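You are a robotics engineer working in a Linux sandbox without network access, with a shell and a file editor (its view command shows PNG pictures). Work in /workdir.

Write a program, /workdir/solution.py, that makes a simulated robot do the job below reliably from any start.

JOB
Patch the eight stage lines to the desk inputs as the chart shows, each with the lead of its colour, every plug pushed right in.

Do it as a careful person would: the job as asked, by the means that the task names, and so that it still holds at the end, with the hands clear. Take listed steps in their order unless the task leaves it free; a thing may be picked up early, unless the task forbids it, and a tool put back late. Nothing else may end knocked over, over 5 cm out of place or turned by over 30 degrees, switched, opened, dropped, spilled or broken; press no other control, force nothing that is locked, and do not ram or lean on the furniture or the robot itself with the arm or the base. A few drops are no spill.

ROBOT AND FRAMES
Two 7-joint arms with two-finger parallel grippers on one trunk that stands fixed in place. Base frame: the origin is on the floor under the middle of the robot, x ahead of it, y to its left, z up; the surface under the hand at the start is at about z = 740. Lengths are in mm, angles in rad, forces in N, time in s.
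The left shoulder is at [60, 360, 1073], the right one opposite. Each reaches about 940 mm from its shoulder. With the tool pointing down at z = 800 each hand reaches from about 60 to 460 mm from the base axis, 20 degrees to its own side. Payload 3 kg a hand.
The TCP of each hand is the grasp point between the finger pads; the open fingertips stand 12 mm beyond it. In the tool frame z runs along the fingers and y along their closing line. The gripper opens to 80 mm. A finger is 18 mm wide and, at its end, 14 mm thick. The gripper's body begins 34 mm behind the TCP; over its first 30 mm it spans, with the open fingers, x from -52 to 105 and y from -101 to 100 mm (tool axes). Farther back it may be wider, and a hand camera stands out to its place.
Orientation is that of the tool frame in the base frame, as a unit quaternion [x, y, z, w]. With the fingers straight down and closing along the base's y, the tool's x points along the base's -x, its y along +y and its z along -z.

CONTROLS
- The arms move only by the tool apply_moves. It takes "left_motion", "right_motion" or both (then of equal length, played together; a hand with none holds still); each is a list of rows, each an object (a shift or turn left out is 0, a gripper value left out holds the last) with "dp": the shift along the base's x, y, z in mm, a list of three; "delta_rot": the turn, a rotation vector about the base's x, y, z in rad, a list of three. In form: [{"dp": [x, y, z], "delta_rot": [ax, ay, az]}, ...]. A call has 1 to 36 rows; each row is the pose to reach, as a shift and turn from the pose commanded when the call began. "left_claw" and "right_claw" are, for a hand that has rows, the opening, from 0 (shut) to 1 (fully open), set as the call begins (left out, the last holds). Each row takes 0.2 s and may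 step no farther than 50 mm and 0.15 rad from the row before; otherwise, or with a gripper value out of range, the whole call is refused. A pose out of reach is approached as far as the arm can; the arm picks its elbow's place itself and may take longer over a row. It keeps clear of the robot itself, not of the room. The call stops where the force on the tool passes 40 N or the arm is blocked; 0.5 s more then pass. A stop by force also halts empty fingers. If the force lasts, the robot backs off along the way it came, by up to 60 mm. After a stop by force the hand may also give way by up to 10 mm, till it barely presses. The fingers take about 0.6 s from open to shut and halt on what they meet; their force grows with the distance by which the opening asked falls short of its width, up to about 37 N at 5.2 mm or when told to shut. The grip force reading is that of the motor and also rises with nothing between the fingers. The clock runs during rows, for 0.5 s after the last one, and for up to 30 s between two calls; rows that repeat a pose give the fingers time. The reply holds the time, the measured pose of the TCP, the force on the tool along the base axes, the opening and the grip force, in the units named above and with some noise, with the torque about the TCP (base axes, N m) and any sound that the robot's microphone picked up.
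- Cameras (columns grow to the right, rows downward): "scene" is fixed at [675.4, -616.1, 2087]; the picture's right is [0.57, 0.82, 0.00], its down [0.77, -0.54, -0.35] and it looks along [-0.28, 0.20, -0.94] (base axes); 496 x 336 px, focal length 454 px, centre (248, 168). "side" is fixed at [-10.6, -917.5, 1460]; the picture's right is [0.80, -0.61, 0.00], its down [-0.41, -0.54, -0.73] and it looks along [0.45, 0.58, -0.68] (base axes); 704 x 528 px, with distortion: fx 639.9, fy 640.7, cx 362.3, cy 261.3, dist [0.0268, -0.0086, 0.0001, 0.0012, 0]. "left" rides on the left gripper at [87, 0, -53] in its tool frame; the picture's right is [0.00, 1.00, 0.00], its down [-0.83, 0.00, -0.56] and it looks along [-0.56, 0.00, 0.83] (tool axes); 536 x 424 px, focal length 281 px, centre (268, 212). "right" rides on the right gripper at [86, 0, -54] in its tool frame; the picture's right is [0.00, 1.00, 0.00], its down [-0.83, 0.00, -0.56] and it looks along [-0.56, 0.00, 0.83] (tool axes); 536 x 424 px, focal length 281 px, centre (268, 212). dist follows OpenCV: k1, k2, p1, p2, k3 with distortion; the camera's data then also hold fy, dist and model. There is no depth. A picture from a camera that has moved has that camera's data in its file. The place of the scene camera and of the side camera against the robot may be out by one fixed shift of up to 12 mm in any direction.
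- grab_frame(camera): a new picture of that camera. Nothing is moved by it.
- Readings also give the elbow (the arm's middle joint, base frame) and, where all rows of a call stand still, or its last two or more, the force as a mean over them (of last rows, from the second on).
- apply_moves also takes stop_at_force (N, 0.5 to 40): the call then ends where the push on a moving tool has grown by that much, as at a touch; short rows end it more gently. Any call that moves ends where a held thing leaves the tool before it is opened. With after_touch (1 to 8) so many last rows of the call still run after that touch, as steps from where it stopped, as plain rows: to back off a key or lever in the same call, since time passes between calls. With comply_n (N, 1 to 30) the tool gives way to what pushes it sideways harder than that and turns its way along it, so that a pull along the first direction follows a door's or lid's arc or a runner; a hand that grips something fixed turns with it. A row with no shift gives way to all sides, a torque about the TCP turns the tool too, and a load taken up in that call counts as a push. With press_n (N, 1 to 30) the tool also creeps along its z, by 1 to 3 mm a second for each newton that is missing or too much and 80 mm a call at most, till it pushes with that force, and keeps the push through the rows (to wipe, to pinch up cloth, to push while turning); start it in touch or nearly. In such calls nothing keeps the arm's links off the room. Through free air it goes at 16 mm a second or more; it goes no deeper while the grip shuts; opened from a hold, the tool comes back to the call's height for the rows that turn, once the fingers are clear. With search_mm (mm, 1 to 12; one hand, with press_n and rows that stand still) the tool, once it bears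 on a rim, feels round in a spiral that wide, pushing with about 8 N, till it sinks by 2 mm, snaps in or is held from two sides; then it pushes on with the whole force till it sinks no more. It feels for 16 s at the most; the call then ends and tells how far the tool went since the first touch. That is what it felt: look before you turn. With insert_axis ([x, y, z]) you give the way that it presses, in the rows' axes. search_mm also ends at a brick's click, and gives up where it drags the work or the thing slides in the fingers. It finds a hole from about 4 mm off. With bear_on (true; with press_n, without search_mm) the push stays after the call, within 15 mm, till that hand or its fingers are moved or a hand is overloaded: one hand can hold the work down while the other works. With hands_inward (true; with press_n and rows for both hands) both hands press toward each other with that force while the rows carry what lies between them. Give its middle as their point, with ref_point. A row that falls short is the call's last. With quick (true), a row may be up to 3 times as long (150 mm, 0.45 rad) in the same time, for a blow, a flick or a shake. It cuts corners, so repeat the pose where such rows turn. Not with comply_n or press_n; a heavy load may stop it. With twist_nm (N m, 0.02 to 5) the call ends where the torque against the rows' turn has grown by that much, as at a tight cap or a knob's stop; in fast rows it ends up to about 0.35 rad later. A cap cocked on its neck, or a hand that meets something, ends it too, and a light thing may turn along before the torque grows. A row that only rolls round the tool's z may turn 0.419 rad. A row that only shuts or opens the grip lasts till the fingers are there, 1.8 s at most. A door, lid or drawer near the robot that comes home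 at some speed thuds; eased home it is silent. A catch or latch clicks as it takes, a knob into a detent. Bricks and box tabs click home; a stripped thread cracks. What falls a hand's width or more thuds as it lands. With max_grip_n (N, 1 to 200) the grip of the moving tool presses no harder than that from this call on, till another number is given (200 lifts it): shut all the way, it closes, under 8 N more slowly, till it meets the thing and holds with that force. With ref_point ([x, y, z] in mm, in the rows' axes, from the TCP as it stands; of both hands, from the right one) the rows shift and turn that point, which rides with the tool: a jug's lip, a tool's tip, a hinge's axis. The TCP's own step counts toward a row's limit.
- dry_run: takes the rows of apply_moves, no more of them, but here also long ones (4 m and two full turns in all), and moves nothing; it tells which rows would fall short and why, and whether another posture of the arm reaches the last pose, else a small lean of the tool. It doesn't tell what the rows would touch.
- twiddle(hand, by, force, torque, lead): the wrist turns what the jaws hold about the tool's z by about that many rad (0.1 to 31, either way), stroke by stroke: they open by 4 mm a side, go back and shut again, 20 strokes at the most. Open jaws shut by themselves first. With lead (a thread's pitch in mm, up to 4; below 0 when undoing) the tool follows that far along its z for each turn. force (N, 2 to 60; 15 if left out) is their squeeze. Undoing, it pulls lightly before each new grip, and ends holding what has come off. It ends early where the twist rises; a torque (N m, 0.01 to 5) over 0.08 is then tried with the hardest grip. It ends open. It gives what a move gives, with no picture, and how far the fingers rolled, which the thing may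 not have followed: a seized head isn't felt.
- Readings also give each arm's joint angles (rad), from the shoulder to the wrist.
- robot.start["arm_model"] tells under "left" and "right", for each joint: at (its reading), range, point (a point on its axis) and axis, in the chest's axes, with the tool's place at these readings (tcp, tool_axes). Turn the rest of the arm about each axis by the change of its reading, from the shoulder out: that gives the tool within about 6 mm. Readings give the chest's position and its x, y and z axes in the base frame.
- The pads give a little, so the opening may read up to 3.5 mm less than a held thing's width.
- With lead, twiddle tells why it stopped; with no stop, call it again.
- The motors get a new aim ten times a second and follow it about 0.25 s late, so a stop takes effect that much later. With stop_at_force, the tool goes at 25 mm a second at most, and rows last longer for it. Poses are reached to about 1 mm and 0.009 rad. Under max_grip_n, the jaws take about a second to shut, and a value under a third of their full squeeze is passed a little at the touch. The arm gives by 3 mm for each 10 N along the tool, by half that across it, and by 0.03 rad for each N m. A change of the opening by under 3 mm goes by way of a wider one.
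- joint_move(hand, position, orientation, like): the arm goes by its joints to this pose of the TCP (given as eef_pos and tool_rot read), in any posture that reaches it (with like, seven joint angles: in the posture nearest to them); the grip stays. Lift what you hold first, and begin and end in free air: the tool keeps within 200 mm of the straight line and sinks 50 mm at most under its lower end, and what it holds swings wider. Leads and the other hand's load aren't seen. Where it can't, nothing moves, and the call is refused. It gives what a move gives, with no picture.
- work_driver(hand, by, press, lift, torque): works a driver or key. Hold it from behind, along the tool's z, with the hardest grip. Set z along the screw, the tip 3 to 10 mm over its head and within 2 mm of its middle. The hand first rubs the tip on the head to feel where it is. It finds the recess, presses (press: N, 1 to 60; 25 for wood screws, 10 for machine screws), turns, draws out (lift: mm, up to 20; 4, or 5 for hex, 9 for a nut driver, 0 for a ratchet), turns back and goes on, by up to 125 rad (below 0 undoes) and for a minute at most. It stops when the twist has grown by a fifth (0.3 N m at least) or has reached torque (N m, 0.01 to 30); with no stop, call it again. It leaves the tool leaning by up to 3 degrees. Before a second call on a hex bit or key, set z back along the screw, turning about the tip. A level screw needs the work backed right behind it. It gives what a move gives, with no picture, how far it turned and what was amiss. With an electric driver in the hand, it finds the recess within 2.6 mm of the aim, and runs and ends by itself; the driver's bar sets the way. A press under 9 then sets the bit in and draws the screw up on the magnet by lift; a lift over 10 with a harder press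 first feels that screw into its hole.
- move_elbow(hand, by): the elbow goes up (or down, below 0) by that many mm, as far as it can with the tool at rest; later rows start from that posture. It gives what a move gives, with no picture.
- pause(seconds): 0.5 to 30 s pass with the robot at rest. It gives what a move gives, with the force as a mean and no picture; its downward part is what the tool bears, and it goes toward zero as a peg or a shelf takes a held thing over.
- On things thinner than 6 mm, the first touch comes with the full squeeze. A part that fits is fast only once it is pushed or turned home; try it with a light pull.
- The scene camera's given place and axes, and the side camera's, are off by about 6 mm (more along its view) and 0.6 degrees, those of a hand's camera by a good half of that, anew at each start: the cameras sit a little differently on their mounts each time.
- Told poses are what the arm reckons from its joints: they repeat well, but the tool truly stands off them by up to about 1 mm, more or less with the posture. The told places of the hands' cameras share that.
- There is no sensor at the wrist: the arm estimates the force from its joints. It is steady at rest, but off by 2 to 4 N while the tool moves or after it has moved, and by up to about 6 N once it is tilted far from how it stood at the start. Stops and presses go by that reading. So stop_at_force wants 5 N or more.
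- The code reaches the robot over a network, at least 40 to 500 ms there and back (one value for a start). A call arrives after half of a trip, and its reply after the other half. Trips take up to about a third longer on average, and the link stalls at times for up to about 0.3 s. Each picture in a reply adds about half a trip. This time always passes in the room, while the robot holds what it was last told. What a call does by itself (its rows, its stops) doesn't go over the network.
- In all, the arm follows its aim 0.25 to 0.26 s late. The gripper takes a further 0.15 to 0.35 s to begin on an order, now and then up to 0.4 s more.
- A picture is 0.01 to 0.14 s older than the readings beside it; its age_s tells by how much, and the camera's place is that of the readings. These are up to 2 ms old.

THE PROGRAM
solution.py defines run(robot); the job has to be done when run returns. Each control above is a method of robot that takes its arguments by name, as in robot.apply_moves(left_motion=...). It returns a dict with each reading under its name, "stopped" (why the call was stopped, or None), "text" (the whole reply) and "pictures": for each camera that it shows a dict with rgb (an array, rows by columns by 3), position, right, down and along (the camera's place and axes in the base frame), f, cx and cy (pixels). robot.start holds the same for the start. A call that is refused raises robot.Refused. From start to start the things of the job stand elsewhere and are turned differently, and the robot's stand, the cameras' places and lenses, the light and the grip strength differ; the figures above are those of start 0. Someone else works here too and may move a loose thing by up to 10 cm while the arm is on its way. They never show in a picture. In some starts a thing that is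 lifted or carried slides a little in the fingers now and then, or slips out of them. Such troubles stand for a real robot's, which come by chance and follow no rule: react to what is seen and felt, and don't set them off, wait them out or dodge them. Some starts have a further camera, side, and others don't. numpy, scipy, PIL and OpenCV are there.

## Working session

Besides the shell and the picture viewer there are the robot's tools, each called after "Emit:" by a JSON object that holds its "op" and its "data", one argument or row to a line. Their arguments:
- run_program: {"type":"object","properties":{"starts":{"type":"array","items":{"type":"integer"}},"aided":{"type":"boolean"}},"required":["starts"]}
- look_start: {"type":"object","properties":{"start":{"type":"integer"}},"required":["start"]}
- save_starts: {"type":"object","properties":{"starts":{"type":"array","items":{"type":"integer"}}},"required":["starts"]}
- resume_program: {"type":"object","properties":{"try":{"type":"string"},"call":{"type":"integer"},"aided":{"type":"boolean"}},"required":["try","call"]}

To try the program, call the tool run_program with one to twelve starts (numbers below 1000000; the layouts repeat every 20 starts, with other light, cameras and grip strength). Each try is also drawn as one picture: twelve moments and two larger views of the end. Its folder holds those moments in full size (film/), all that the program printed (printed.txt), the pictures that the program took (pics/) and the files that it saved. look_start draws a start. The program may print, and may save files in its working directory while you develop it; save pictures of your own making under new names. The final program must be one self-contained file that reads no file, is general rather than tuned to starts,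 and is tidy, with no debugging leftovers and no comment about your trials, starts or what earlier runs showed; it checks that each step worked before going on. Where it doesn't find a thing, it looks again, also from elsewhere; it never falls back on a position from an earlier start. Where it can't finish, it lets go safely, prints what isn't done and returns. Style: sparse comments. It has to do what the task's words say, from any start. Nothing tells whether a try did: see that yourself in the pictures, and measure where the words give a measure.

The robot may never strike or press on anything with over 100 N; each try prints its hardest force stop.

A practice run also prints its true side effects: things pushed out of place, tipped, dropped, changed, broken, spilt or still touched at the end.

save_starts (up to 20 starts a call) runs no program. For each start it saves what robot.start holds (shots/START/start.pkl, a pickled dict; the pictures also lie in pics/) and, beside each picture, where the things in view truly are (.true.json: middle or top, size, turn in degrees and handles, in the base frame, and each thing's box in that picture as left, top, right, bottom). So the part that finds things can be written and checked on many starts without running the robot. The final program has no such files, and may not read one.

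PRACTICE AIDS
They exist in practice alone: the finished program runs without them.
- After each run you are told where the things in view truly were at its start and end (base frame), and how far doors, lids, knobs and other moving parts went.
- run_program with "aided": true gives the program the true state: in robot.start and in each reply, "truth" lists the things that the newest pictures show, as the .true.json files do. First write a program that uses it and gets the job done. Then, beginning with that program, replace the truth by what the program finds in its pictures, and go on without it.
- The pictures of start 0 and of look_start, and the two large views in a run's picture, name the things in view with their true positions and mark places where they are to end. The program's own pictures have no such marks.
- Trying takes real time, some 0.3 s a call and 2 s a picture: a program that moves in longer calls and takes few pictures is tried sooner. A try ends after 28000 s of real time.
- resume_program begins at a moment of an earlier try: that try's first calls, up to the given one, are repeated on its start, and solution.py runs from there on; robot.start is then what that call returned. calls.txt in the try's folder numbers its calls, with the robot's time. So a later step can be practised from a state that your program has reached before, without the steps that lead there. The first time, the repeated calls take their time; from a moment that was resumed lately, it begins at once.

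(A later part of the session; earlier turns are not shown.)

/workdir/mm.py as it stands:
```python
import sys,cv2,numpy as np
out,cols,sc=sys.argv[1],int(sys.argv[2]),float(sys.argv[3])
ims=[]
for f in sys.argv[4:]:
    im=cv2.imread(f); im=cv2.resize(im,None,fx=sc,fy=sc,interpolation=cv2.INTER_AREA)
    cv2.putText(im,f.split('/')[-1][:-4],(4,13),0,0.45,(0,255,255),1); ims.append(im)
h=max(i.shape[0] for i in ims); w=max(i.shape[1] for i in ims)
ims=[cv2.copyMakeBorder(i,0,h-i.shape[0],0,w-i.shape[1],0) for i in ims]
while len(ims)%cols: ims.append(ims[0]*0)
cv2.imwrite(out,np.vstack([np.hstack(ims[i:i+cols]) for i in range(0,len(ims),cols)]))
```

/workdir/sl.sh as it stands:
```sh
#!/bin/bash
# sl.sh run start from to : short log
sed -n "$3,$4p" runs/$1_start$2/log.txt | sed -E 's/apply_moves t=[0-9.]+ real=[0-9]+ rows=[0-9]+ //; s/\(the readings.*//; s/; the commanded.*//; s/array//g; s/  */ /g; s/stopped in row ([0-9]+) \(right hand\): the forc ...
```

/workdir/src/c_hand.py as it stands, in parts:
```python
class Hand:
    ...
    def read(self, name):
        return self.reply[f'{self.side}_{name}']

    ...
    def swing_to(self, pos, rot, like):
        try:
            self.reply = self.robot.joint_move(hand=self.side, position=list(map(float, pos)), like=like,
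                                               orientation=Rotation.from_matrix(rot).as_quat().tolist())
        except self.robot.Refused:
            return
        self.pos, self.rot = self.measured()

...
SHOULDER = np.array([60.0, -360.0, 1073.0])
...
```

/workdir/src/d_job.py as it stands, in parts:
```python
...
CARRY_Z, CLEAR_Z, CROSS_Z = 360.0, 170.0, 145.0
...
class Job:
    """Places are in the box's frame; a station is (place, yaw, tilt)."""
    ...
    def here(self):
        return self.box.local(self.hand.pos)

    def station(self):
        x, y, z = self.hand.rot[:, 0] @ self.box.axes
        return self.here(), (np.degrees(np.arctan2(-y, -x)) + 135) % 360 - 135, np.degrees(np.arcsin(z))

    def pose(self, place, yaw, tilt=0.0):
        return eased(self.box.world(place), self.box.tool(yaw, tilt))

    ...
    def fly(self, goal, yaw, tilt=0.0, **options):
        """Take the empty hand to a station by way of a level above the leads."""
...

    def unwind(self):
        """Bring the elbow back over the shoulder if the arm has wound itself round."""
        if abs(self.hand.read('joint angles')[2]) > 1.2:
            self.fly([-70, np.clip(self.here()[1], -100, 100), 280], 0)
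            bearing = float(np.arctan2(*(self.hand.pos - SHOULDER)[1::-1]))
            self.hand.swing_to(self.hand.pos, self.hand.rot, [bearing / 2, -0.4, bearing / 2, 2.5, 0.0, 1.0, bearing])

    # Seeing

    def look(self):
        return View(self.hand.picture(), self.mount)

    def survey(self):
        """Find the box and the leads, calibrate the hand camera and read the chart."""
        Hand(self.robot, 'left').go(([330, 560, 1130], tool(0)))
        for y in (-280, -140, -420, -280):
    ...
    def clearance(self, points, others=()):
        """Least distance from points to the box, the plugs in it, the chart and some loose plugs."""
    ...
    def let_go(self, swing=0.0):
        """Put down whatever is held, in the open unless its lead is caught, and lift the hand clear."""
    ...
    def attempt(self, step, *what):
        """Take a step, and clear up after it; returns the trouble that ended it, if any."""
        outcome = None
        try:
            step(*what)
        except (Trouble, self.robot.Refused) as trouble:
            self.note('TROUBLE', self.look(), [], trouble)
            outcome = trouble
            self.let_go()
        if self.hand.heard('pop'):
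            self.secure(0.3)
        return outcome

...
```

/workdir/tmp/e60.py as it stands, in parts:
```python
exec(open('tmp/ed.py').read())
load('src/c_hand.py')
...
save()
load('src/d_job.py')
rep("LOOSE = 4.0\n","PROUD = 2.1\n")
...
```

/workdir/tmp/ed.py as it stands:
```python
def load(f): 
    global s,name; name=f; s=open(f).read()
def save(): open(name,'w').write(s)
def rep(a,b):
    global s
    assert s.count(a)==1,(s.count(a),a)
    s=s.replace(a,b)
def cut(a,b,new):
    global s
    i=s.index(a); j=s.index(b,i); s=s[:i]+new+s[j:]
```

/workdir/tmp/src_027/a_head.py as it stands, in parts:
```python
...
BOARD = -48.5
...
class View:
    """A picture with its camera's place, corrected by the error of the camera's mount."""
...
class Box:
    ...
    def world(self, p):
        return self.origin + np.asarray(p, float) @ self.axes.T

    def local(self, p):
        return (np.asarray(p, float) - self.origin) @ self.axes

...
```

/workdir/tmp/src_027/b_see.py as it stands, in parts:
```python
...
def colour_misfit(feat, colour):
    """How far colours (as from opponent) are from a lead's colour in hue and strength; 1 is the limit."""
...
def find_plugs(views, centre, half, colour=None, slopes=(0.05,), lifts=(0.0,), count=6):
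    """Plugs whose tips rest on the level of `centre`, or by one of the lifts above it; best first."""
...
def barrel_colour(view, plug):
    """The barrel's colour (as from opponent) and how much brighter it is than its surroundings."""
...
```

```bash
cd /workdir && Q=1 W=200 ./sl.sh 028 101 1636 1653; echo; W=130 ./sl.sh 028 101 262 283 | grep -v box; echo; grep -n -E "^(n[0-9]+_(pick|partner|TROUBLE|rough|snag)|grip|no grip|in |PULL|=====)" runs/028_start101/log.txt | sed -n 14,75p | sed -E 's/array//g; s/  */ /g' | cut -c1-120
```

```text
 stands 7 1.79 1.0
 stands 8 2.67 0.5
===== grey
 #1295 p=[-89.7 58.5 170. ] F=[-0.6, 1.5, -0.3] w=80.0 q=[0.3, -0.2, 0.2, 2.5, 0.2, 1.2, 0.3]
 box 1.0 0.58 [0.3 -1.1 0. ] -0.05
n281_partner [('grey', ([119., 22., -41.]), 'hd', -146, 'sl', -4, 0.59), ('grey', ([117., 84., -41.]), 'hd', 90, 'sl', 1, 0.58)]
 #1297 p=[122.1 27.7 170.2] F=[-0.8, 1.1, 1.2] w=42.0 q=[0.2, 0.2, 0.1, 2.1, 0.1, 0.9, -2.4]
 #1298 p=[121.7 27.6 88.2] F=[-1.8, -0.5, 1.2] w=42.0 q=[0.2, 0.3, 0.1, 2.2, 0.0, 0.7, -2.4]
n282_side []
 #1300 p=[121.5 27.7 88.4] F=[0.6, -0.2, 0.0] w=42.0 q=[0.0, 0.3, 0.3, 2.3, -0.1, 0.6, -3.6]
n283_pick []
n284_TROUBLE [] the plug is not where it was seen
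 #1303 p=[121.6 27.7 88.5] F=[-0.4, -0.1, -0.2] w=55.9 q=[0.0, 0.3, 0.3, 2.3, -0.1, 0.6, -3.6]
 #1304 p=[121.7 27.4 169.8] F=[0.6, -0.1, 0.0] w=55.9 q=[-0.1, 0.1, 0.4, 2.2, -0.0, 0.8, -3.7]
 #1305 p=[39.1 41.5 170.6] F=[-1.7, -0.9, 2.8] w=80.0 q=[-1.1, 1.7, 1.8, 2.3, -1.4, 1.7, -3.6] right hand out of reach, approached as far as the arm can: row 8 (row 8: joint 2, 7 at its end (1 is at t
n285_TROUBLE [] the arm did not get there
 #1307 p=[38.7 41.7 170.4] F=[-3.3, -0.8, 2.1] w=80.0 q=[-1.1, 1.7, 1.8, 2.3, -1.4, 1.7, -3.6]
 #1308 p=[38.7 41.7 170.4] F=[-3.3, -1.0, 2.0] w=80.0 q=[-1.1, 1.7, 1.8, 2.3, -1.4, 1.7, -3.6]

 stands F 0.91 0.0
===== grey
 #209 p=[39.5 -236.1 170. ] F=[0.4, -0.1, 0.2] w=80.0
n037_lead [('grey', ([-1., -234., -40.]), 'hd', 90, 'sl', 5, 0.5), ('grey', ([37., -234., -40.]), 'hd', 88, 'sl', 5, 0.48)]
 #211 p=[40.6 -235.8 170. ] F=[-0.9, -0.2, 1.2] w=80.0
n038_lead [('grey', ([38., -235., -39.]), 'hd', 88, 'sl', 6, 0.52), ('grey', ([-1., -234., -40.]), 'hd', 90, 'sl', 5, 0.5)]
 #213 p=[37.9 -241.6 170.9] F=[1.2, 0.1, 1.5] w=41.9
 #214 p=[37.6 -240.9 80.8] F=[-1.1, -2.0, 3.5] w=41.9
n039_side []
 #216 p=[37.9 -241.2 80.8] F=[0.9, 0.0, 0.2] w=41.9
n040_pick [('grey', ([38., -235., -41.]), 'hd', 89, 'sl', 0, 0.49)]
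 #218 dry every row is in reach
grip 0.6 [38.3 -241.4 -35.7] [89.2 -0.1 26. ]
 #219 p=[38.9 -241.5 -33.5] F=[-0.6, -0.3, 6.4] w=26.1
 #220 p=[38.9 -241.6 -33.5] F=[-0.7, 1.2, 3.1] w=22.1 stop1 passed its limit at 40 N 
 #221 p=[38.8 -241.5 -33.4] F=[0.8, -0.5, 0.6] w=27.1 stop3 passed its limit at 40 N 
 #222 p=[38.3 -249.8 -21.9] F=[-0.2, 0.0, -0.3] w=27.1
n041_TROUBLE [] no plug between the fingers
 #224 p=[38.3 -250.1 99.7] F=[1.0, 0.8, -0.2] w=27.1
 #225 p=[-146.5 -200.1 100.3] F=[0.0, -2.3, 1.3] w=27.1

124:n014_partner [('blue', ([-107., 69., -40.]), 'hd', 132, 'sl', 4, 0.54)]
129:n016_pick [('blue', ([-106., 70., -39.]), 'hd', 130, 'sl', 8, 0.53)]
131:grip 2.7 [-102.9 64.9 -33.4] [160.3 7.9 46. ]
153:in E True 0 2
176:===== yellow
184:n026_pick [('yellow', ([-117., 234., -41.]), 'hd', -87, 'sl', -1, 0.62)]
186:grip 0.6 [-117.3 241. -35.6] [-86.8 -0.8 26. ]
208:in 4 True 0 1
216:n028_partner [('yellow', ([-119., 178., -27.]), 'hd', 120, 'sl', 23, 0.6)]
221:n030_pick [('yellow', ([-117., 178., -27.]), 'hd', 121, 'sl', 21, 0.6)]
223:grip 0.0 [-115.1 174.2 -20.5] [120.5 21. 42. ]
246:in F True 0 2
250:n033_snag [] [ 28.5 -52.8 67.6] [-1.0, -0.9, 2.3]
263:===== grey
274:n040_pick [('grey', ([ 38., -235., -41.]), 'hd', 89, 'sl', 0, 0.49)]
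276:grip 0.6 [ 38.3 -241.4 -35.7] [89.2 -0.1 26. ]
281:n041_TROUBLE [] no plug between the fingers
297:n045_pick [('grey', ([ 0., -235., -40.]), 'hd', 90, 'sl', 0, 0.51)]
299:grip 0.6 [ 0.1 -241.5 -35.7] [89.9 0.3 26. ]
321:in 6 True 0 1
329:n047_partner [('grey', ([-131., 125., -40.]), 'hd', 115, 'sl', 6, 0.52)]
334:n049_pick [('grey', ([-130., 124., -36.]), 'hd', 114, 'sl', 11, 0.49)]
336:grip 0.0 [-127.4 119. -30.4] [114.1 10.9 42. ]
347:n050_TROUBLE [] no plug between the fingers
352:n051_partner [('grey', ([-133., -3., -41.]), 'hd', -15, 'sl', 2, 0.51)]
357:n053_pick [('grey', ([-134., -6., -41.]), 'hd', -10, 'sl', 1, 0.43)]
359:grip 0.0 [-139.9 -5. -35.6] [-9.7 0.6 42. ]
465:n068_TROUBLE [] no plug between the fingers
470:n069_partner []
473:n070_partner []
476:n071_partner []
479:n072_partner []
480:n073_TROUBLE [] the second plug is not in sight
483:PULL 6
505:in 6 True 0 1
511:n075_partner [('grey', ([-94., -48., -41.]), 'hd', 21, 'sl', 1, 0.46)]
516:n077_pick [('grey', ([-90., -44., -41.]), 'hd', 27, 'sl', -4, 0.46)]
518:grip 2.2 [-96.3 -47.4 -33.9] [12.1 -4.1 46. ]
521:n078_TROUBLE [] no plug between the fingers
526:n079_partner [('grey', ([-113., -49., -39.]), 'hd', 27, 'sl', 8, 0.53)]
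531:n081_pick [('grey', ([-112., -48., -33.]), 'hd', 36, 'sl', -17, 0.52)]
533:grip 5.2 [-118.2 -51.7 -30.8] [ 36.1 -10.9 42. ]
607:n091_TROUBLE [] no plug between the fingers
612:n092_partner [('grey', ([-157., -231., -41.]), 'hd', -75, 'sl', 1, 0.45)]
617:n094_pick []
618:n095_TROUBLE [] the plug is not where it was seen
621:PULL 6
644:in 6 True 0 1
650:n097_partner [('grey', ([-134., -4., -40.]), 'hd', -168, 'sl', 3, 0.53)]
655:n099_pick [('grey', ([-133., -2., -39.]), 'hd', -170, 'sl', 7, 0.49)]
657:grip 2.1 [-127.6 -0.6 -33.9] [160. 6.7 46. ]
707:n108_TROUBLE [] the plug does not stand right in the fingers
715:n109_partner [('grey', ([-124., -92., -40.]), 'hd', 149, 'sl', 4, 0.5)]
720:n111_pick [('grey', ([-125., -91., -38.]), 'hd', 151, 'sl', 8, 0.47)]
722:grip 5.5 [-120.1 -93. -30.3] [136.1 7.9 46. ]
728:n112_snag [] [-133. -97. 145.6]
731:n113_snag [] [-130.3 -96.9 141.2]
743:n115_TROUBLE [] the plug does not stand right in the fingers
749:===== green
757:n118_pick [('green', ([ 78., -235., -41.]), 'hd', 90, 'sl', 1, 0.54)]
759:grip 0.6 [ 78.1 -241.8 -35.6] [90. 0.8 26. ]
781:in 5 True 0 1
```

```bash
cd /workdir && R=runs/028_start100; python3 mm.py tmp/o.png 3 1 $R/n062*.jpg $R/n065*.jpg $R/n066*.jpg $R/n067*.jpg $R/n068*.jpg $R/n069*.jpg; W=150 ./sl.sh 028 100 385 431 | grep -v box
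```

```text
 #303 p=[-38.6 -13.7 170.4] F=[-1.4, -0.1, -1.4] w=19.5
 #304 p=[-69.7 -13.4 280.7] F=[-0.6, -1.8, -2.8] w=19.5
 #305 joint_move t=733.3 real=2060 rows=0 p=[-70. -13. 280.4] F=[0.1, -0.5, 1.4] w=19.5
 #306 p=[-91.1 93.3 169.6] F=[-0.3, 0.5, 0.0] w=79.9
n057_partner [('green', ([-125., 157., -40.]), 'hd', 113, 'sl', 5, 0.56)]
 #308 p=[-123.5 150.8 169.5] F=[-1.4, 0.9, 0.5] w=42.0
 #309 p=[-123.4 150.9 79.6] F=[-0.5, 1.1, 2.1] w=42.0
n058_side []
 #311 p=[-123.2 150.7 79.6] F=[0.1, -0.4, 0.4] w=42.0
n059_pick [('green', ([-126., 156., -38.]), 'hd', 112, 'sl', 9, 0.54)]
 #313 dry every row is in reach
grip 0.0 [-123.9 151.1 -32.5] [112.3 8.7 42. ]
 #314 p=[-124.3 151.2 -32.8] F=[1.4, 0.5, 0.3] w=42.0
 #315 p=[-124.3 151.2 -32.8] F=[0.5, 0.2, -0.4] w=13.0
 #316 p=[-124.6 151. -3.1] F=[-0.7, 0.3, -0.7] w=13.0
 #317 p=[-135. 97.8 154.1] F=[-0.1, 0.0, -1.3] w=12.9
 #318 p=[-135.1 23.1 99.7] F=[-2.1, 0.2, -3.4] w=12.9
 #319 p=[-132.6 22.7 36.2] F=[-1.0, -0.1, -2.7] w=0.0 stopped in row 2 (right hand): the held thing left the tool
n060_TROUBLE [] the arm did not get there
 #321 p=[-132.7 22.7 36.2] F=[-2.0, 0.7, -2.8] w=14.0
 #322 p=[-133. 23. 170.3] F=[-0.5, -0.7, -4.8] w=14.0
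 #323 p=[-90.1 93.2 170.7] F=[-1.5, -0.3, -1.7] w=79.8
n061_partner [('green', ([-123., 26., -41.]), 'hd', 62, 'sl', -2, 0.59)]
 #325 p=[-126.2 19.9 169.9] F=[0.1, -0.5, 0.9] w=55.9
 #326 p=[-126.3 20.5 82. ] F=[-2.0, -0.7, 0.4] w=42.4
n062_side []
 #328 p=[-126. 20.4 82.5] F=[-0.4, 1.3, -1.0] w=42.4
n063_pick [('green', ([-123., 26., -40.]), 'hd', 61, 'sl', 3, 0.53)]
 #330 dry every row is in reach
grip 5.2 [-126.3 21.1 -31.5] [31.1 3.1 46. ]
 #331 p=[-126.3 21.3 -30.9] F=[0.1, 1.1, 2.8] w=46.3
 #332 p=[-126.3 20.9 -30.6] F=[1.7, 0.9, -0.6] w=14.6
 #333 p=[-126.1 20.3 -0.7] F=[-0.7, 0.6, -2.9] w=16.7
 #334 p=[-135.3 20.9 156. ] F=[-0.9, 0.0, -0.9] w=16.7
 #335 p=[-134.7 22.9 101. ] F=[-2.4, -0.2, -2.4] w=16.7
n064_TROUBLE [] no plug between the fingers
 #337 p=[-135. 21.6 101. ] F=[-0.4, 1.8, 0.4] w=16.7
 #338 p=[-146.5 72.4 100.6] F=[-1.7, -2.9, -0.9] w=16.7
 #339 p=[-146. 72.7 20.4] F=[-0.2, -2.7, -1.2] w=16.7
 #340 p=[-146.2 72.7 20.8] F=[0.6, -1.6, -0.3] w=30.7
 #341 p=[-146.7 72.7 170.7] F=[-0.4, -0.2, -1.2] w=30.7
 #342 p=[-90.3 92.3 170.8] F=[-2.9, -1.0, 0.8] w=79.9
n065_partner [('green', ([-118., 33., -41.]), 'hd', 33, 'sl', 0, 0.58)]
 #344 p=[-123.4 28.5 170.2] F=[-0.9, -0.5, -0.1] w=53.8
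```

View /workdir/tmp/o.png

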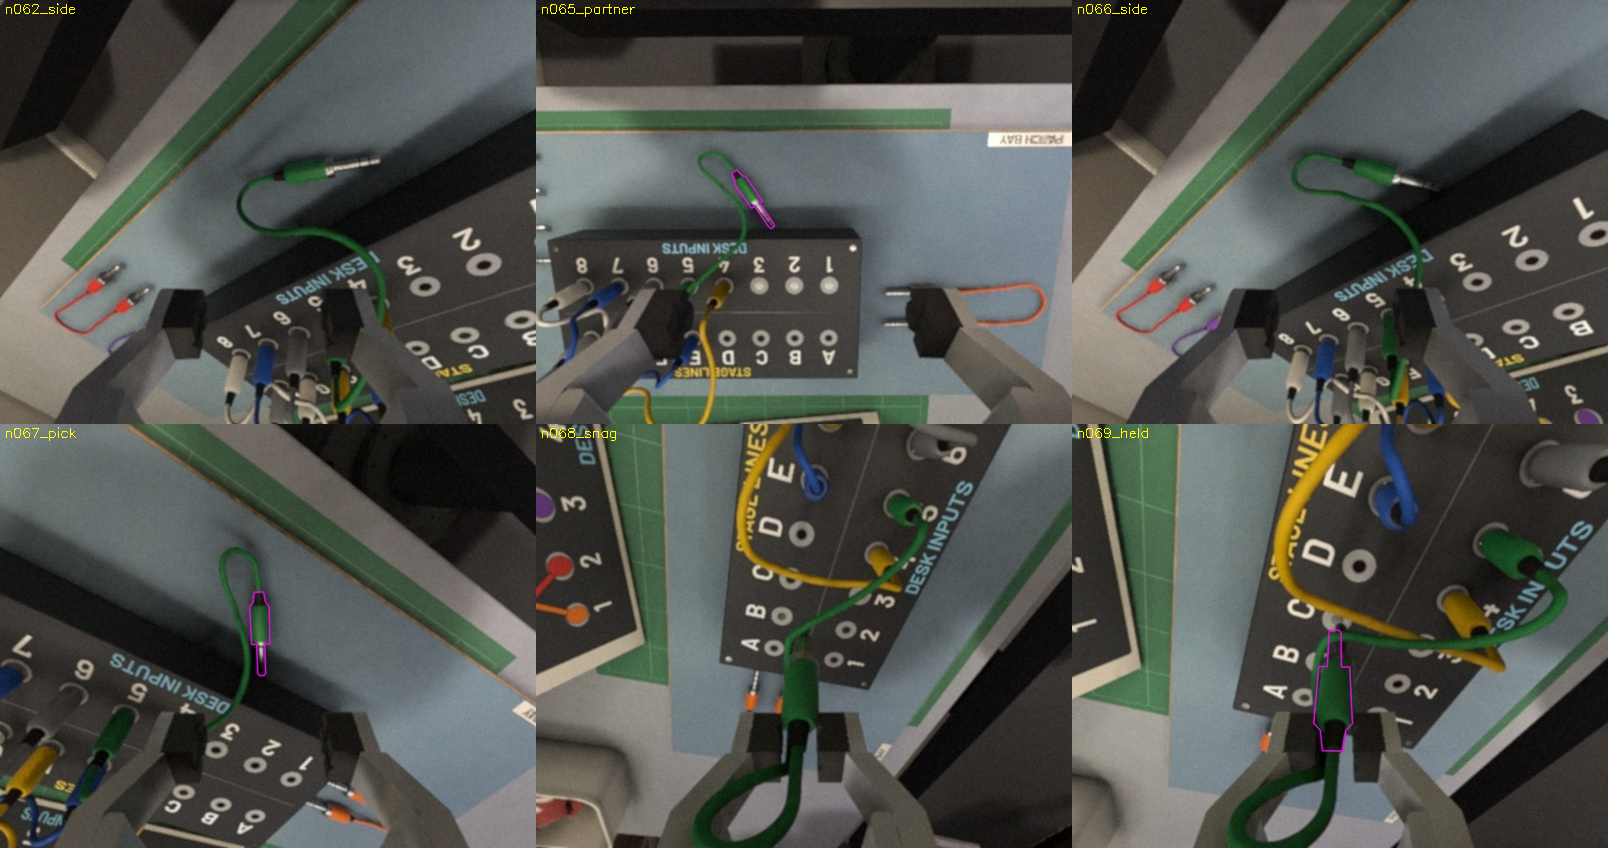

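```bash
cd /workdir && python3 - <<'E'
import re,glob,numpy as np
Q=[]
for d in sorted(glob.glob('runs/02[6-8]_*')):
    if d.endswith(('114','101')): continue
    for l in open(d+'/log.txt'):
        m=re.search(r'q=\[(.*?)\]',l)
        if m: Q.append([float(x) for x in m.group(1).split(',')])
Q=np.array(Q); print(Q.min(0),Q.max(0),np.percentile(np.abs(Q[:,1]),[99,99.9]))
E
cat > tmp/e61.py <<'E'
exec(open('tmp/ed.py').read())
load('src/d_job.py')
rep("""        x, y, z = self.hand.rot[:, 0] @ self.box.axes
        return self.here(), (np.degrees(np.arctan2(-y, -x)) + 135) % 360 - 135, np.degrees(np.arcsin(z))
""","""        \"\"\"The hand's place, yaw and tilt; the wrist's last joint tells which way round the hand has turned.\"\"\"
        x, y, z = self.hand.rot[:, 0] @ self.box.axes
        lowest = -135 - np.clip(np.degrees(self.hand.read('joint angles')[6]) + 25, -70, 70)
        return self.here(), (np.degrees(np.arctan2(-y, -x)) - lowest) % 360 + lowest, np.degrees(np.arcsin(z))
""")
cut("    def unwind(self):","    # Seeing",'''    def unwind(self):
        """Bring the elbow back over the shoulder if the arm has wound itself round."""
        joints = np.abs(self.hand.read('joint angles'))
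        if joints[1] > 1.45 or joints[2] > 1.2:
            place = [-70, np.clip(self.here()[1], -100, 100), 280]
            with suppress(Trouble):
                self.fly(place, 0)
            pos, rot = self.pose(place, 0)
            bearing = float(np.arctan2(*(pos - SHOULDER)[1::-1]))
            if self.here()[2] > CROSS_Z:
                self.hand.swing_to(pos, rot, [bearing / 2, -0.4, bearing / 2, 2.5, 0.0, 1.0, bearing])

''')
rep("""            outcome = trouble
            self.let_go()
""","""            outcome = trouble
            self.let_go()
            self.unwind()
""")
save()
E
python3 tmp/e61.py; R=runs/028_start101; python3 mm.py tmp/o.png 4 0.75 $R/n054*.jpg $R/n055*.jpg $R/n067*.jpg $R/n068*.jpg $R/n082*.jpg $R/n083*.jpg $R/n091*.jpg $R/n107*.jpg $R/n108*.jpg $R/n115*.jpg $R/n281*.jpg $R/n283*.jpg; grep -n -E "^(n[0-9]+_(pick|partner|TROUBLE|rough|snag)|grip|no grip|in |PULL|=====)" runs/028_start101/log.txt | awk -F: '$1>1230 && $1<1640' | sed -E 's/array//g; s/  */ /g' | cut -c1-125 | head -50
```

```text
[-2.6 -1.7 -2.9  1.3 -2.2 -0.3 -3.6] [2.9 1.2 2.8 3.  1.6 2.1 2.1] [1.3 1.4]
1244:===== grey
1247:n201_partner [('grey', ([115., 87., -41.]), 'hd', 94, 'sl', 2, 0.61), ('grey', ([118., 25., -41.]), 'hd', -141, 'sl', -2
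1252:n203_pick []
1253:n204_TROUBLE [] the plug is not where it was seen
1258:n205_partner [('grey', ([120., 24., -41.]), 'hd', -139, 'sl', -1, 0.61)]
1263:n207_pick []
1264:n208_TROUBLE [] the plug is not where it was seen
1269:n209_partner []
1272:n210_partner []
1275:n211_partner []
1278:n212_partner [('grey', ([-113., -76., -40.]), 'hd', 82, 'sl', 5, 0.56)]
1283:n214_pick []
1284:n215_TROUBLE [] the plug is not where it was seen
1287:PULL 6
1325:in 6 True 0 1
1331:n217_partner [('grey', ([-94., -15., -41.]), 'hd', -68, 'sl', 2, 0.54)]
1336:n219_pick [('grey', ([-95., -13., -36.]), 'hd', -68, 'sl', 11, 0.51)]
1337:no grip [np.float64(25.2)]
1339:grip 3.6 [-93.8 -16. -27.3] [ 7.1 0. 52. ]
1341:n220_TROUBLE [] the hand met something above the plug
1346:n221_partner [('grey', ([-94., -15., -39.]), 'hd', -68, 'sl', 8, 0.52)]
1351:n223_pick [('grey', ([-95., -15., -36.]), 'hd', -68, 'sl', 10, 0.5)]
1352:no grip [np.float64(25.5)]
1357:grip 3.9 [-93.4 -17.5 -27.3] [ 7.4 0. 52. ]
1359:n224_TROUBLE [] the hand met something above the plug
1364:n225_partner [('grey', ([-96., -11., -27.]), 'hd', -65, 'sl', 22, 0.48)]
1369:n227_pick [('grey', ([-95., -15., -37.]), 'hd', -70, 'sl', 10, 0.51)]
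1370:no grip [np.float64(27.7)]
1375:grip 3.6 [-93.7 -17.7 -27.3] [ 4.8 0. 52. ]
1377:n228_TROUBLE [] the hand met something above the plug
1380:PULL 6
1402:in 6 True 0 1
1410:n230_partner []
1413:n231_partner [('grey', ([-98., -98., -10.]), 'hd', 51, 'sl', 45, 0.48)]
1418:n233_pick []
1419:n234_TROUBLE [] the plug is not where it was seen
1424:n235_partner []
1427:n236_partner [('grey', ([-98., -97., -10.]), 'hd', 50, 'sl', 45, 0.47)]
1432:n238_pick []
1433:n239_TROUBLE [] the plug is not where it was seen
1438:n240_partner []
1441:n241_partner []
1444:n242_partner [('grey', ([-87., -85., -41.]), 'hd', -100, 'sl', 2, 0.49)]
1449:n244_pick [('grey', ([-88., -81., -31.]), 'hd', -98, 'sl', 16, 0.5)]
1450:no grip [np.float64(46.6)]
1455:grip 4.3 [-95.2 -82.7 -27.3] [-7.9 0. 52. ]
1458:n245_rough []
1464:n246_TROUBLE [] the plug had to be moved first
1467:PULL 6
1489:in 6 True 0 1
```

View /workdir/tmp/o.png

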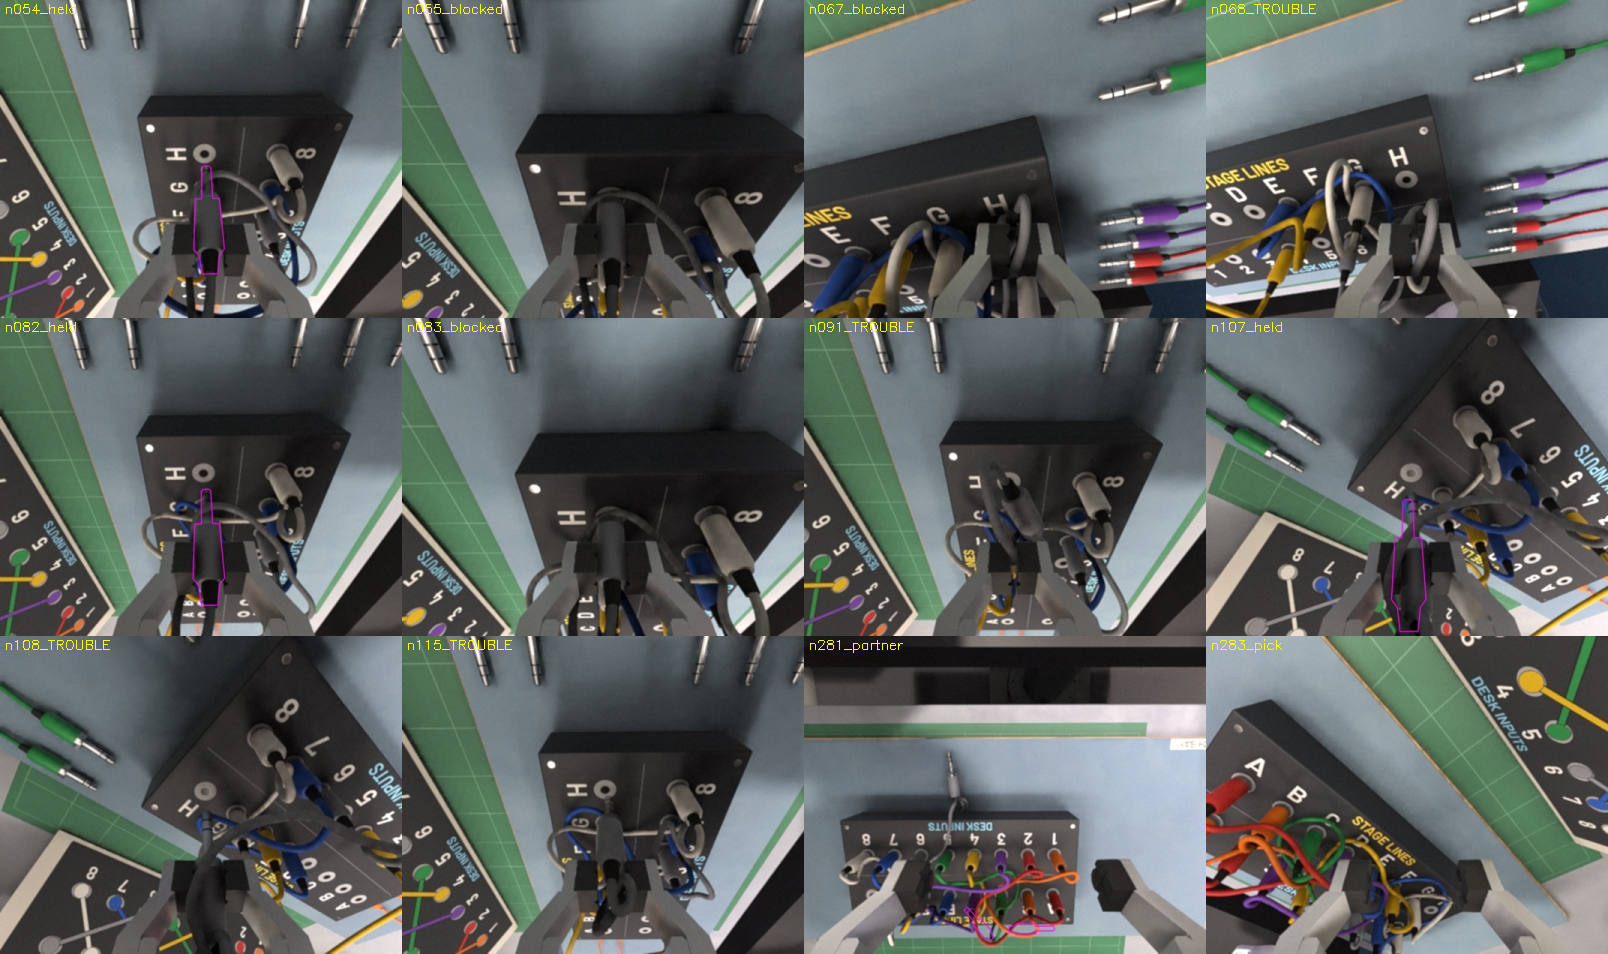

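```bash
cd /workdir && cat > t49.py <<'E'
import sys,pickle,glob,cv2,re,numpy as np
for f in ('a_head','b_see','c_hand','d_job'): exec(open(f'src/{f}.py').read())
np.set_printoptions(precision=1,suppress=True)
ims=[]
for n in ('n281','n201','n209','n069','n230','n240'):
    f=glob.glob(f'runs/028_start101/{n}*.pkl')[0]
    o=pickle.load(open(f,'rb')); v=View(o['pictures']['right'],o['mount'])
    j=Job.__new__(Job); j.box=j.desk=Box(*o['box']); j.seated=o['seated']
    c=j.box.local(o['pose'][0])
    print(n)
    for p in find_plugs([v],j.box.world([c[0]-35,-51,BOARD]),300,'grey',slopes=(0.05,0.4,0.8),count=8)[:5]:
        feat,br=barrel_colour(v,p)
        print('  ',j.box.local(p.middle),round(p.score,2),'bright',round(float(br),2),'misfit',round(float(colour_misfit(feat,'grey')),2),round(float(colour_misfit(feat,'white')),2),'sight',round(j.clearance(np.linspace(p.middle,v.pos,80)),1))
E
python3 t49.py; R=runs/028_start101; python3 mm.py tmp/o.png 3 1 $R/n281*.jpg $R/n201*.jpg $R/n209*.jpg $R/n069*.jpg $R/n230*.jpg $R/n240*.jpg
```

```text
n281
   [119.   22.1 -41.1] 0.59 bright 0.11 misfit 0.36 0.36 sight 4.8
   [117.   83.9 -40.7] 0.58 bright 0.34 misfit 0.29 0.29 sight 5.1
   [ 84.7 -14.8 -41.2] 0.55 bright -0.12 misfit 0.28 0.28 sight -10.2
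   [ 91.1  67.5 -41.3] 0.54 bright -0.12 misfit 0.23 0.23 sight -7.2
   [ 76.2 106.3 -26.6] 0.53 bright 0.0 misfit 0.25 0.25 sight -9.2
n201
   [114.5  86.8 -40.4] 0.61 bright 0.32 misfit 0.34 0.34 sight 3.8
   [117.7  25.  -40.9] 0.6 bright 0.17 misfit 0.35 0.35 sight 5.0
   [-111.8  -75.9  -39.8] 0.57 bright 0.6 misfit 0.13 0.13 sight 37.8
   [ 71.  -16.4 -26.2] 0.55 bright -0.16 misfit 0.26 0.26 sight -11.4
   [ 11.5 115.  -40.9] 0.54 bright 0.09 misfit 0.26 0.26 sight -34.7
n209
   [119.8  24.1 -41.1] 0.61 bright 0.14 misfit 0.37 0.37 sight 5.1
   [115.9  85.9 -40.2] 0.6 bright 0.34 misfit 0.32 0.32 sight 5.1
   [-110.3  -77.5  -40.3] 0.55 bright 0.62 misfit 0.13 0.13 sight 36.3
   [ 73.2 -17.4 -26.7] 0.55 bright -0.2 misfit 0.25 0.25 sight -11.4
   [ 12.3 114.  -40.9] 0.54 bright 0.09 misfit 0.27 0.27 sight -35.7
n069
   [  16.  -146.6  -40.2] 0.57 bright 0.42 misfit 0.27 0.27 sight -16.9
   [  11.6 -159.1  -41.3] 0.56 bright 0.16 misfit 0.42 0.42 sight -10.5
   [  50.  -177.6  -41.2] 0.55 bright 0.18 misfit 0.17 0.17 sight -0.8
   [100.4 -74.6 -39.3] 0.54 bright -0.53 misfit 0.16 0.16 sight -2.1
   [ 28.3   7.7 -41. ] 0.51 bright -0.09 misfit 0.24 0.24 sight -40.0
n230
   [117.1  85.4 -40.7] 0.61 bright 0.32 misfit 0.32 0.32 sight 5.1
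   [-86.6 -86.8 -38.6] 0.55 bright 0.55 misfit 0.13 0.13 sight 12.6
   [   2.3 -145.2  -25.6] 0.55 bright -0.28 misfit 0.27 0.27 sight -11.5
   [ 72.1 -18.3 -25. ] 0.54 bright -0.06 misfit 0.27 0.27 sight -10.3
   [102.7  22.5 -24.4] 0.54 bright 0.26 misfit 0.35 0.35 sight 4.8
n240
   [117.1  86.4 -40.8] 0.61 bright 0.31 misfit 0.33 0.33 sight 5.0
   [120.   24.3 -41.5] 0.59 bright 0.17 misfit 0.36 0.36 sight 4.9
   [-89.2 -78.2 -26.3] 0.55 bright 0.45 misfit 0.12 0.12 sight 15.2
   [   1.8 -144.   -25.8] 0.55 bright -0.23 misfit 0.31 0.31 sight -12.6
   [ 72.  -17.4 -25.3] 0.54 bright -0.07 misfit 0.25 0.25 sight -10.5
```

View /workdir/tmp/o.png

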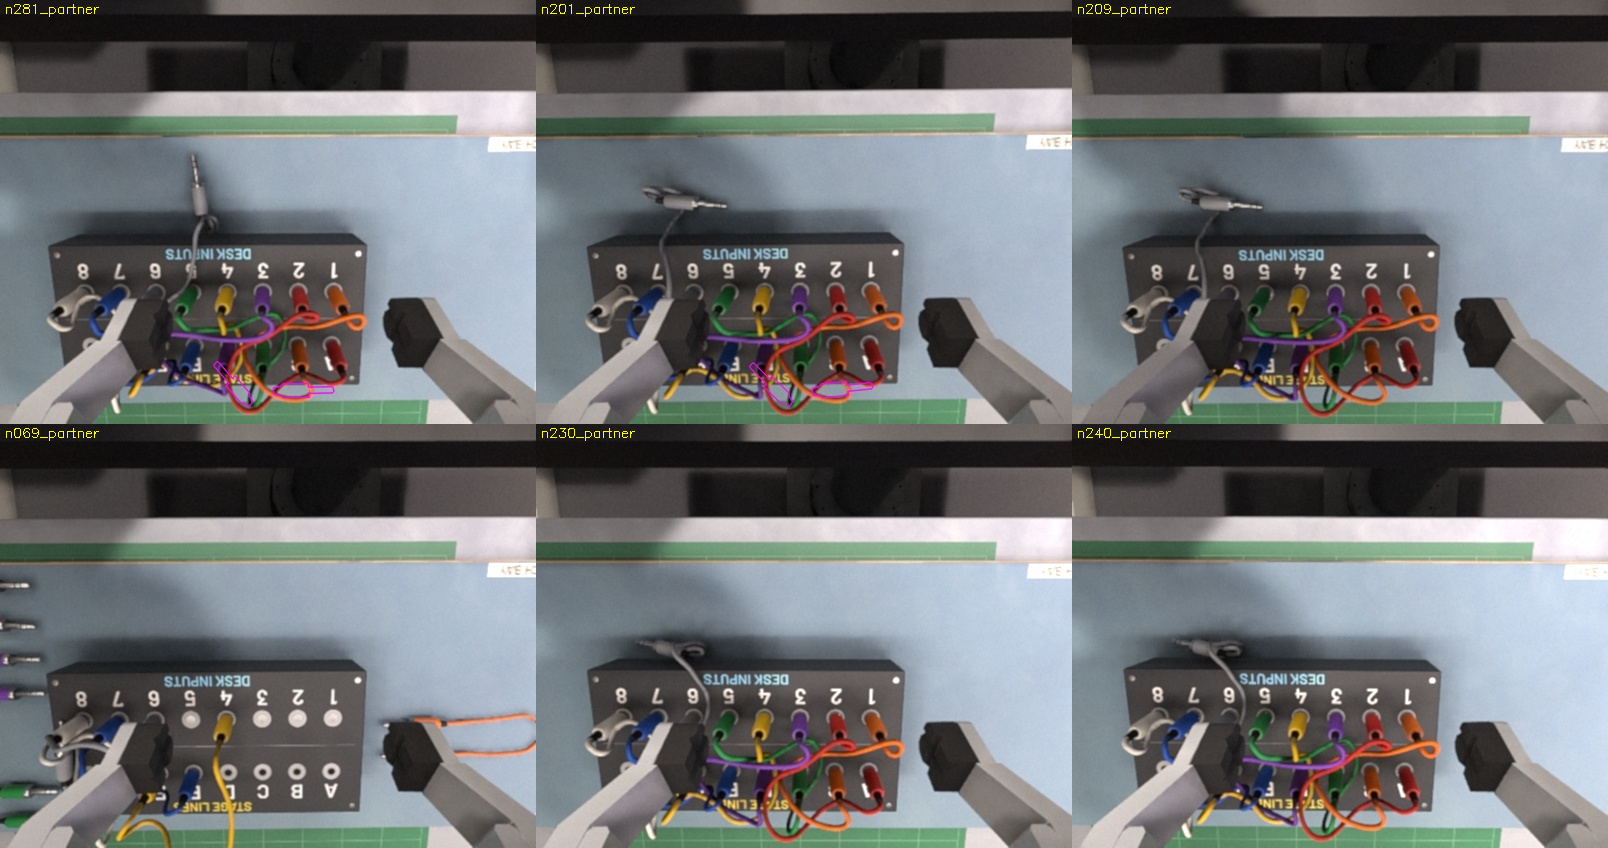

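```bash
cd /workdir && ls && cat build.sh && cat tmp/ed.py && wc -l src/*.py && grep -n "def " src/b_see.py src/d_job.py
```

```text
base.py
bpos.py
build.sh
e1.py
e2.py
e3.py
e4.py
ev.sh
geo.py
held2.py
held3.py
held_data.py
lg.sh
lib.py
m.py
mm.py
mock.py
mont.py
pics
runs
shots
sl.sh
solution.py
src
start0
t1.py
t10.py
t11.py
t12.py
t13.py
t14.py
t15.py
t16.py
t17.py
t18.py
t19.py
t2.py
t20.py
t21.py
t22.py
t23.py
t24.py
t25.py
t26.py
t27.py
t28.py
t29.py
t3.py
t30.py
t31.py
t32.py
t33.py
t34.py
t35.py
t36.py
t37.py
t38.py
t39.py
t4.py
t40.py
t41.py
t42.py
t43.py
t44.py
t45.py
t46.py
t47.py
t48.py
t49.py
t5.py
t6.py
t7.py
t8.py
t9.py
tmp
#!/bin/bash
cd /workdir; cat src/a_head.py src/b_see.py src/c_hand.py src/d_job.py > solution.py
if [ "$1" != final ]; then cat src/z_debug.py >> solution.py; echo "_SIDE_NOTES = ($1)" >> solution.py; echo "_VARIANTS = {$2}" >> solution.py; cat $3 /dev/null >> solution.py
else python3 - <<'PY'
import re
s=open('solution.py').read()
s=s.replace("    def note(self, *what):\n        pass\n\n","")
s=re.sub(r'(?m)^ *self\.note\(.*\n','',s)
open('solution.py','w').write(s)
PY
fi
python3 -c "import ast;ast.parse(open('solution.py').read())"
def load(f): 
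    global s,name; name=f; s=open(f).read()
def save(): open(name,'w').write(s)
def rep(a,b):
    global s
    assert s.count(a)==1,(s.count(a),a)
    s=s.replace(a,b)
def cut(a,b,new):
    global s
    i=s.index(a); j=s.index(b,i); s=s[:i]+new+s[j:]
  245 src/a_head.py
  246 src/b_see.py
  113 src/c_hand.py
  813 src/d_job.py
   83 src/z_debug.py
 1500 total
src/b_see.py:2:def name_colours(rgb):
src/b_see.py:12:def read_chart(view):
src/b_see.py:40:    def __init__(self, tip, axis, score=0.0, colour=None):
src/b_see.py:43:    def at(self, s):
src/b_see.py:47:    def middle(self):
src/b_see.py:51:def plug_edges():
src/b_see.py:80:def on_plug(view, tips, axes, s, r, angle):
src/b_see.py:90:def colour_misfit(feat, colour):
src/b_see.py:101:def plug_scores(view, tips, axes, gap, colour=None, weight=EDGE_WEIGHT):
src/b_see.py:118:def refine_plug(views, plug, spread, floors, colour=None, rounds=7):
src/b_see.py:142:def peaks(image, floor, count, size):
src/b_see.py:148:def plug_seeds(view, centre, half, colour):
src/b_see.py:155:    def blur(image, mm):
src/b_see.py:168:def find_plugs(views, centre, half, colour=None, slopes=(0.05,), lifts=(0.0,), count=6):
src/b_see.py:190:def apart(view, a, b):
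src/b_see.py:195:def distinct(view, plugs):
src/b_see.py:204:def barrel_colour(view, plug):
src/b_see.py:214:def held_plug(views, colour, play):
src/b_see.py:237:def standing_out(views, jack, colour):
src/d_job.py:37:def toward_camera(yaw):
src/d_job.py:44:    def __init__(self, robot):
src/d_job.py:55:    def note(self, *what):
src/d_job.py:60:    def here(self):
src/d_job.py:63:    def station(self):
src/d_job.py:69:    def pose(self, place, yaw, tilt=0.0):
src/d_job.py:72:    def route(self, *stations):
src/d_job.py:82:    def move(self, *poses, **options):
src/d_job.py:86:    def creep(self, *stations, limit=8):
src/d_job.py:90:    def fly(self, goal, yaw, tilt=0.0, **options):
src/d_job.py:99:    def rise(self):
src/d_job.py:117:    def unwind(self):
src/d_job.py:131:    def look(self):
src/d_job.py:134:    def survey(self):
src/d_job.py:152:    def measure(self, first_view):
src/d_job.py:172:    def box_in(self, view):
src/d_job.py:188:    def clearance(self, points, others=()):
src/d_job.py:203:    def plugs_in(self, views, colour, around, half, **options):
src/d_job.py:216:    def plugs_about(self, view, colour, spot, half, **options):
src/d_job.py:223:    def on_box(self, plug):
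src/d_job.py:227:    def in_jack(self, view, plug):
src/d_job.py:233:    def misses(self, plug):
src/d_job.py:236:    def find_lead(self, colour):
src/d_job.py:238:        def merit(plug):
src/d_job.py:260:    def find_partner(self, colour, anchor):
src/d_job.py:262:        def merit(plug):
src/d_job.py:280:    def inspect(self, jacks, enough):
src/d_job.py:300:    def over_box(place, margin=0):
src/d_job.py:303:    def grip_at(self, aim, yaw, tilt, roll, opening, floor, others, cost):
src/d_job.py:324:    def lie(self, plug):
src/d_job.py:329:    def grips(self, plug, others=()):
src/d_job.py:341:    def rough_grips(self, plug, others):
src/d_job.py:353:    def look_closely(self, plug):
src/d_job.py:377:    def take(self, grips, worst):
src/d_job.py:400:    def handy_turn(self, plug):
src/d_job.py:402:        def effort(swing):
src/d_job.py:411:    def pick(self, plug):
src/d_job.py:428:    def check_hold(self):
src/d_job.py:432:    def under_a_loop(self, jack):
src/d_job.py:436:    def style(self, colour):
src/d_job.py:443:    def wall_spot(self, colour):
src/d_job.py:447:    def in_lane(self, colour):
src/d_job.py:453:    def lay_out(self, colour, x):
src/d_job.py:468:    def bring_round(self, y):
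src/d_job.py:483:    def upright(self, y):
src/d_job.py:499:    def look_at_held(self):
src/d_job.py:505:    def carry(self, colour, jack, tethered):
src/d_job.py:519:    def lower_to(self, jack, yaw):
src/d_job.py:524:    def sweep(self, mouth, rot, bearing, radius, arc):
src/d_job.py:526:        def beside(angle, height=2.5):
src/d_job.py:532:    def enter(self, colour, jack, yaw, held, bearing):
src/d_job.py:564:    def push_home(self, mouth, rot):
src/d_job.py:584:    def draw_out(self):
src/d_job.py:592:    def seat(self, colour, jack, held):
src/d_job.py:617:    def loosen(self):
src/d_job.py:620:    def release(self):
src/d_job.py:628:    def take_seated(self, jack, lift=0.0):
src/d_job.py:644:    def press_home(self, jack):
src/d_job.py:654:    def pull_out(self, jack):
src/d_job.py:669:    def let_go(self, swing=0.0):
src/d_job.py:686:    def secure(self, enough):
src/d_job.py:700:    def done(self, colour):
src/d_job.py:703:    def take_back(self, colour, jack):
src/d_job.py:713:    def plug_one(self, colour, afresh):
src/d_job.py:734:    def reseat(self, jack):
src/d_job.py:739:    def attempt(self, step, *what):
src/d_job.py:753:    def recheck(self, jack):
src/d_job.py:763:    def patch(self, colour):
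src/d_job.py:774:    def next_colour(self, todo):
src/d_job.py:780:    def work(self):
src/d_job.py:803:def run(robot):
```

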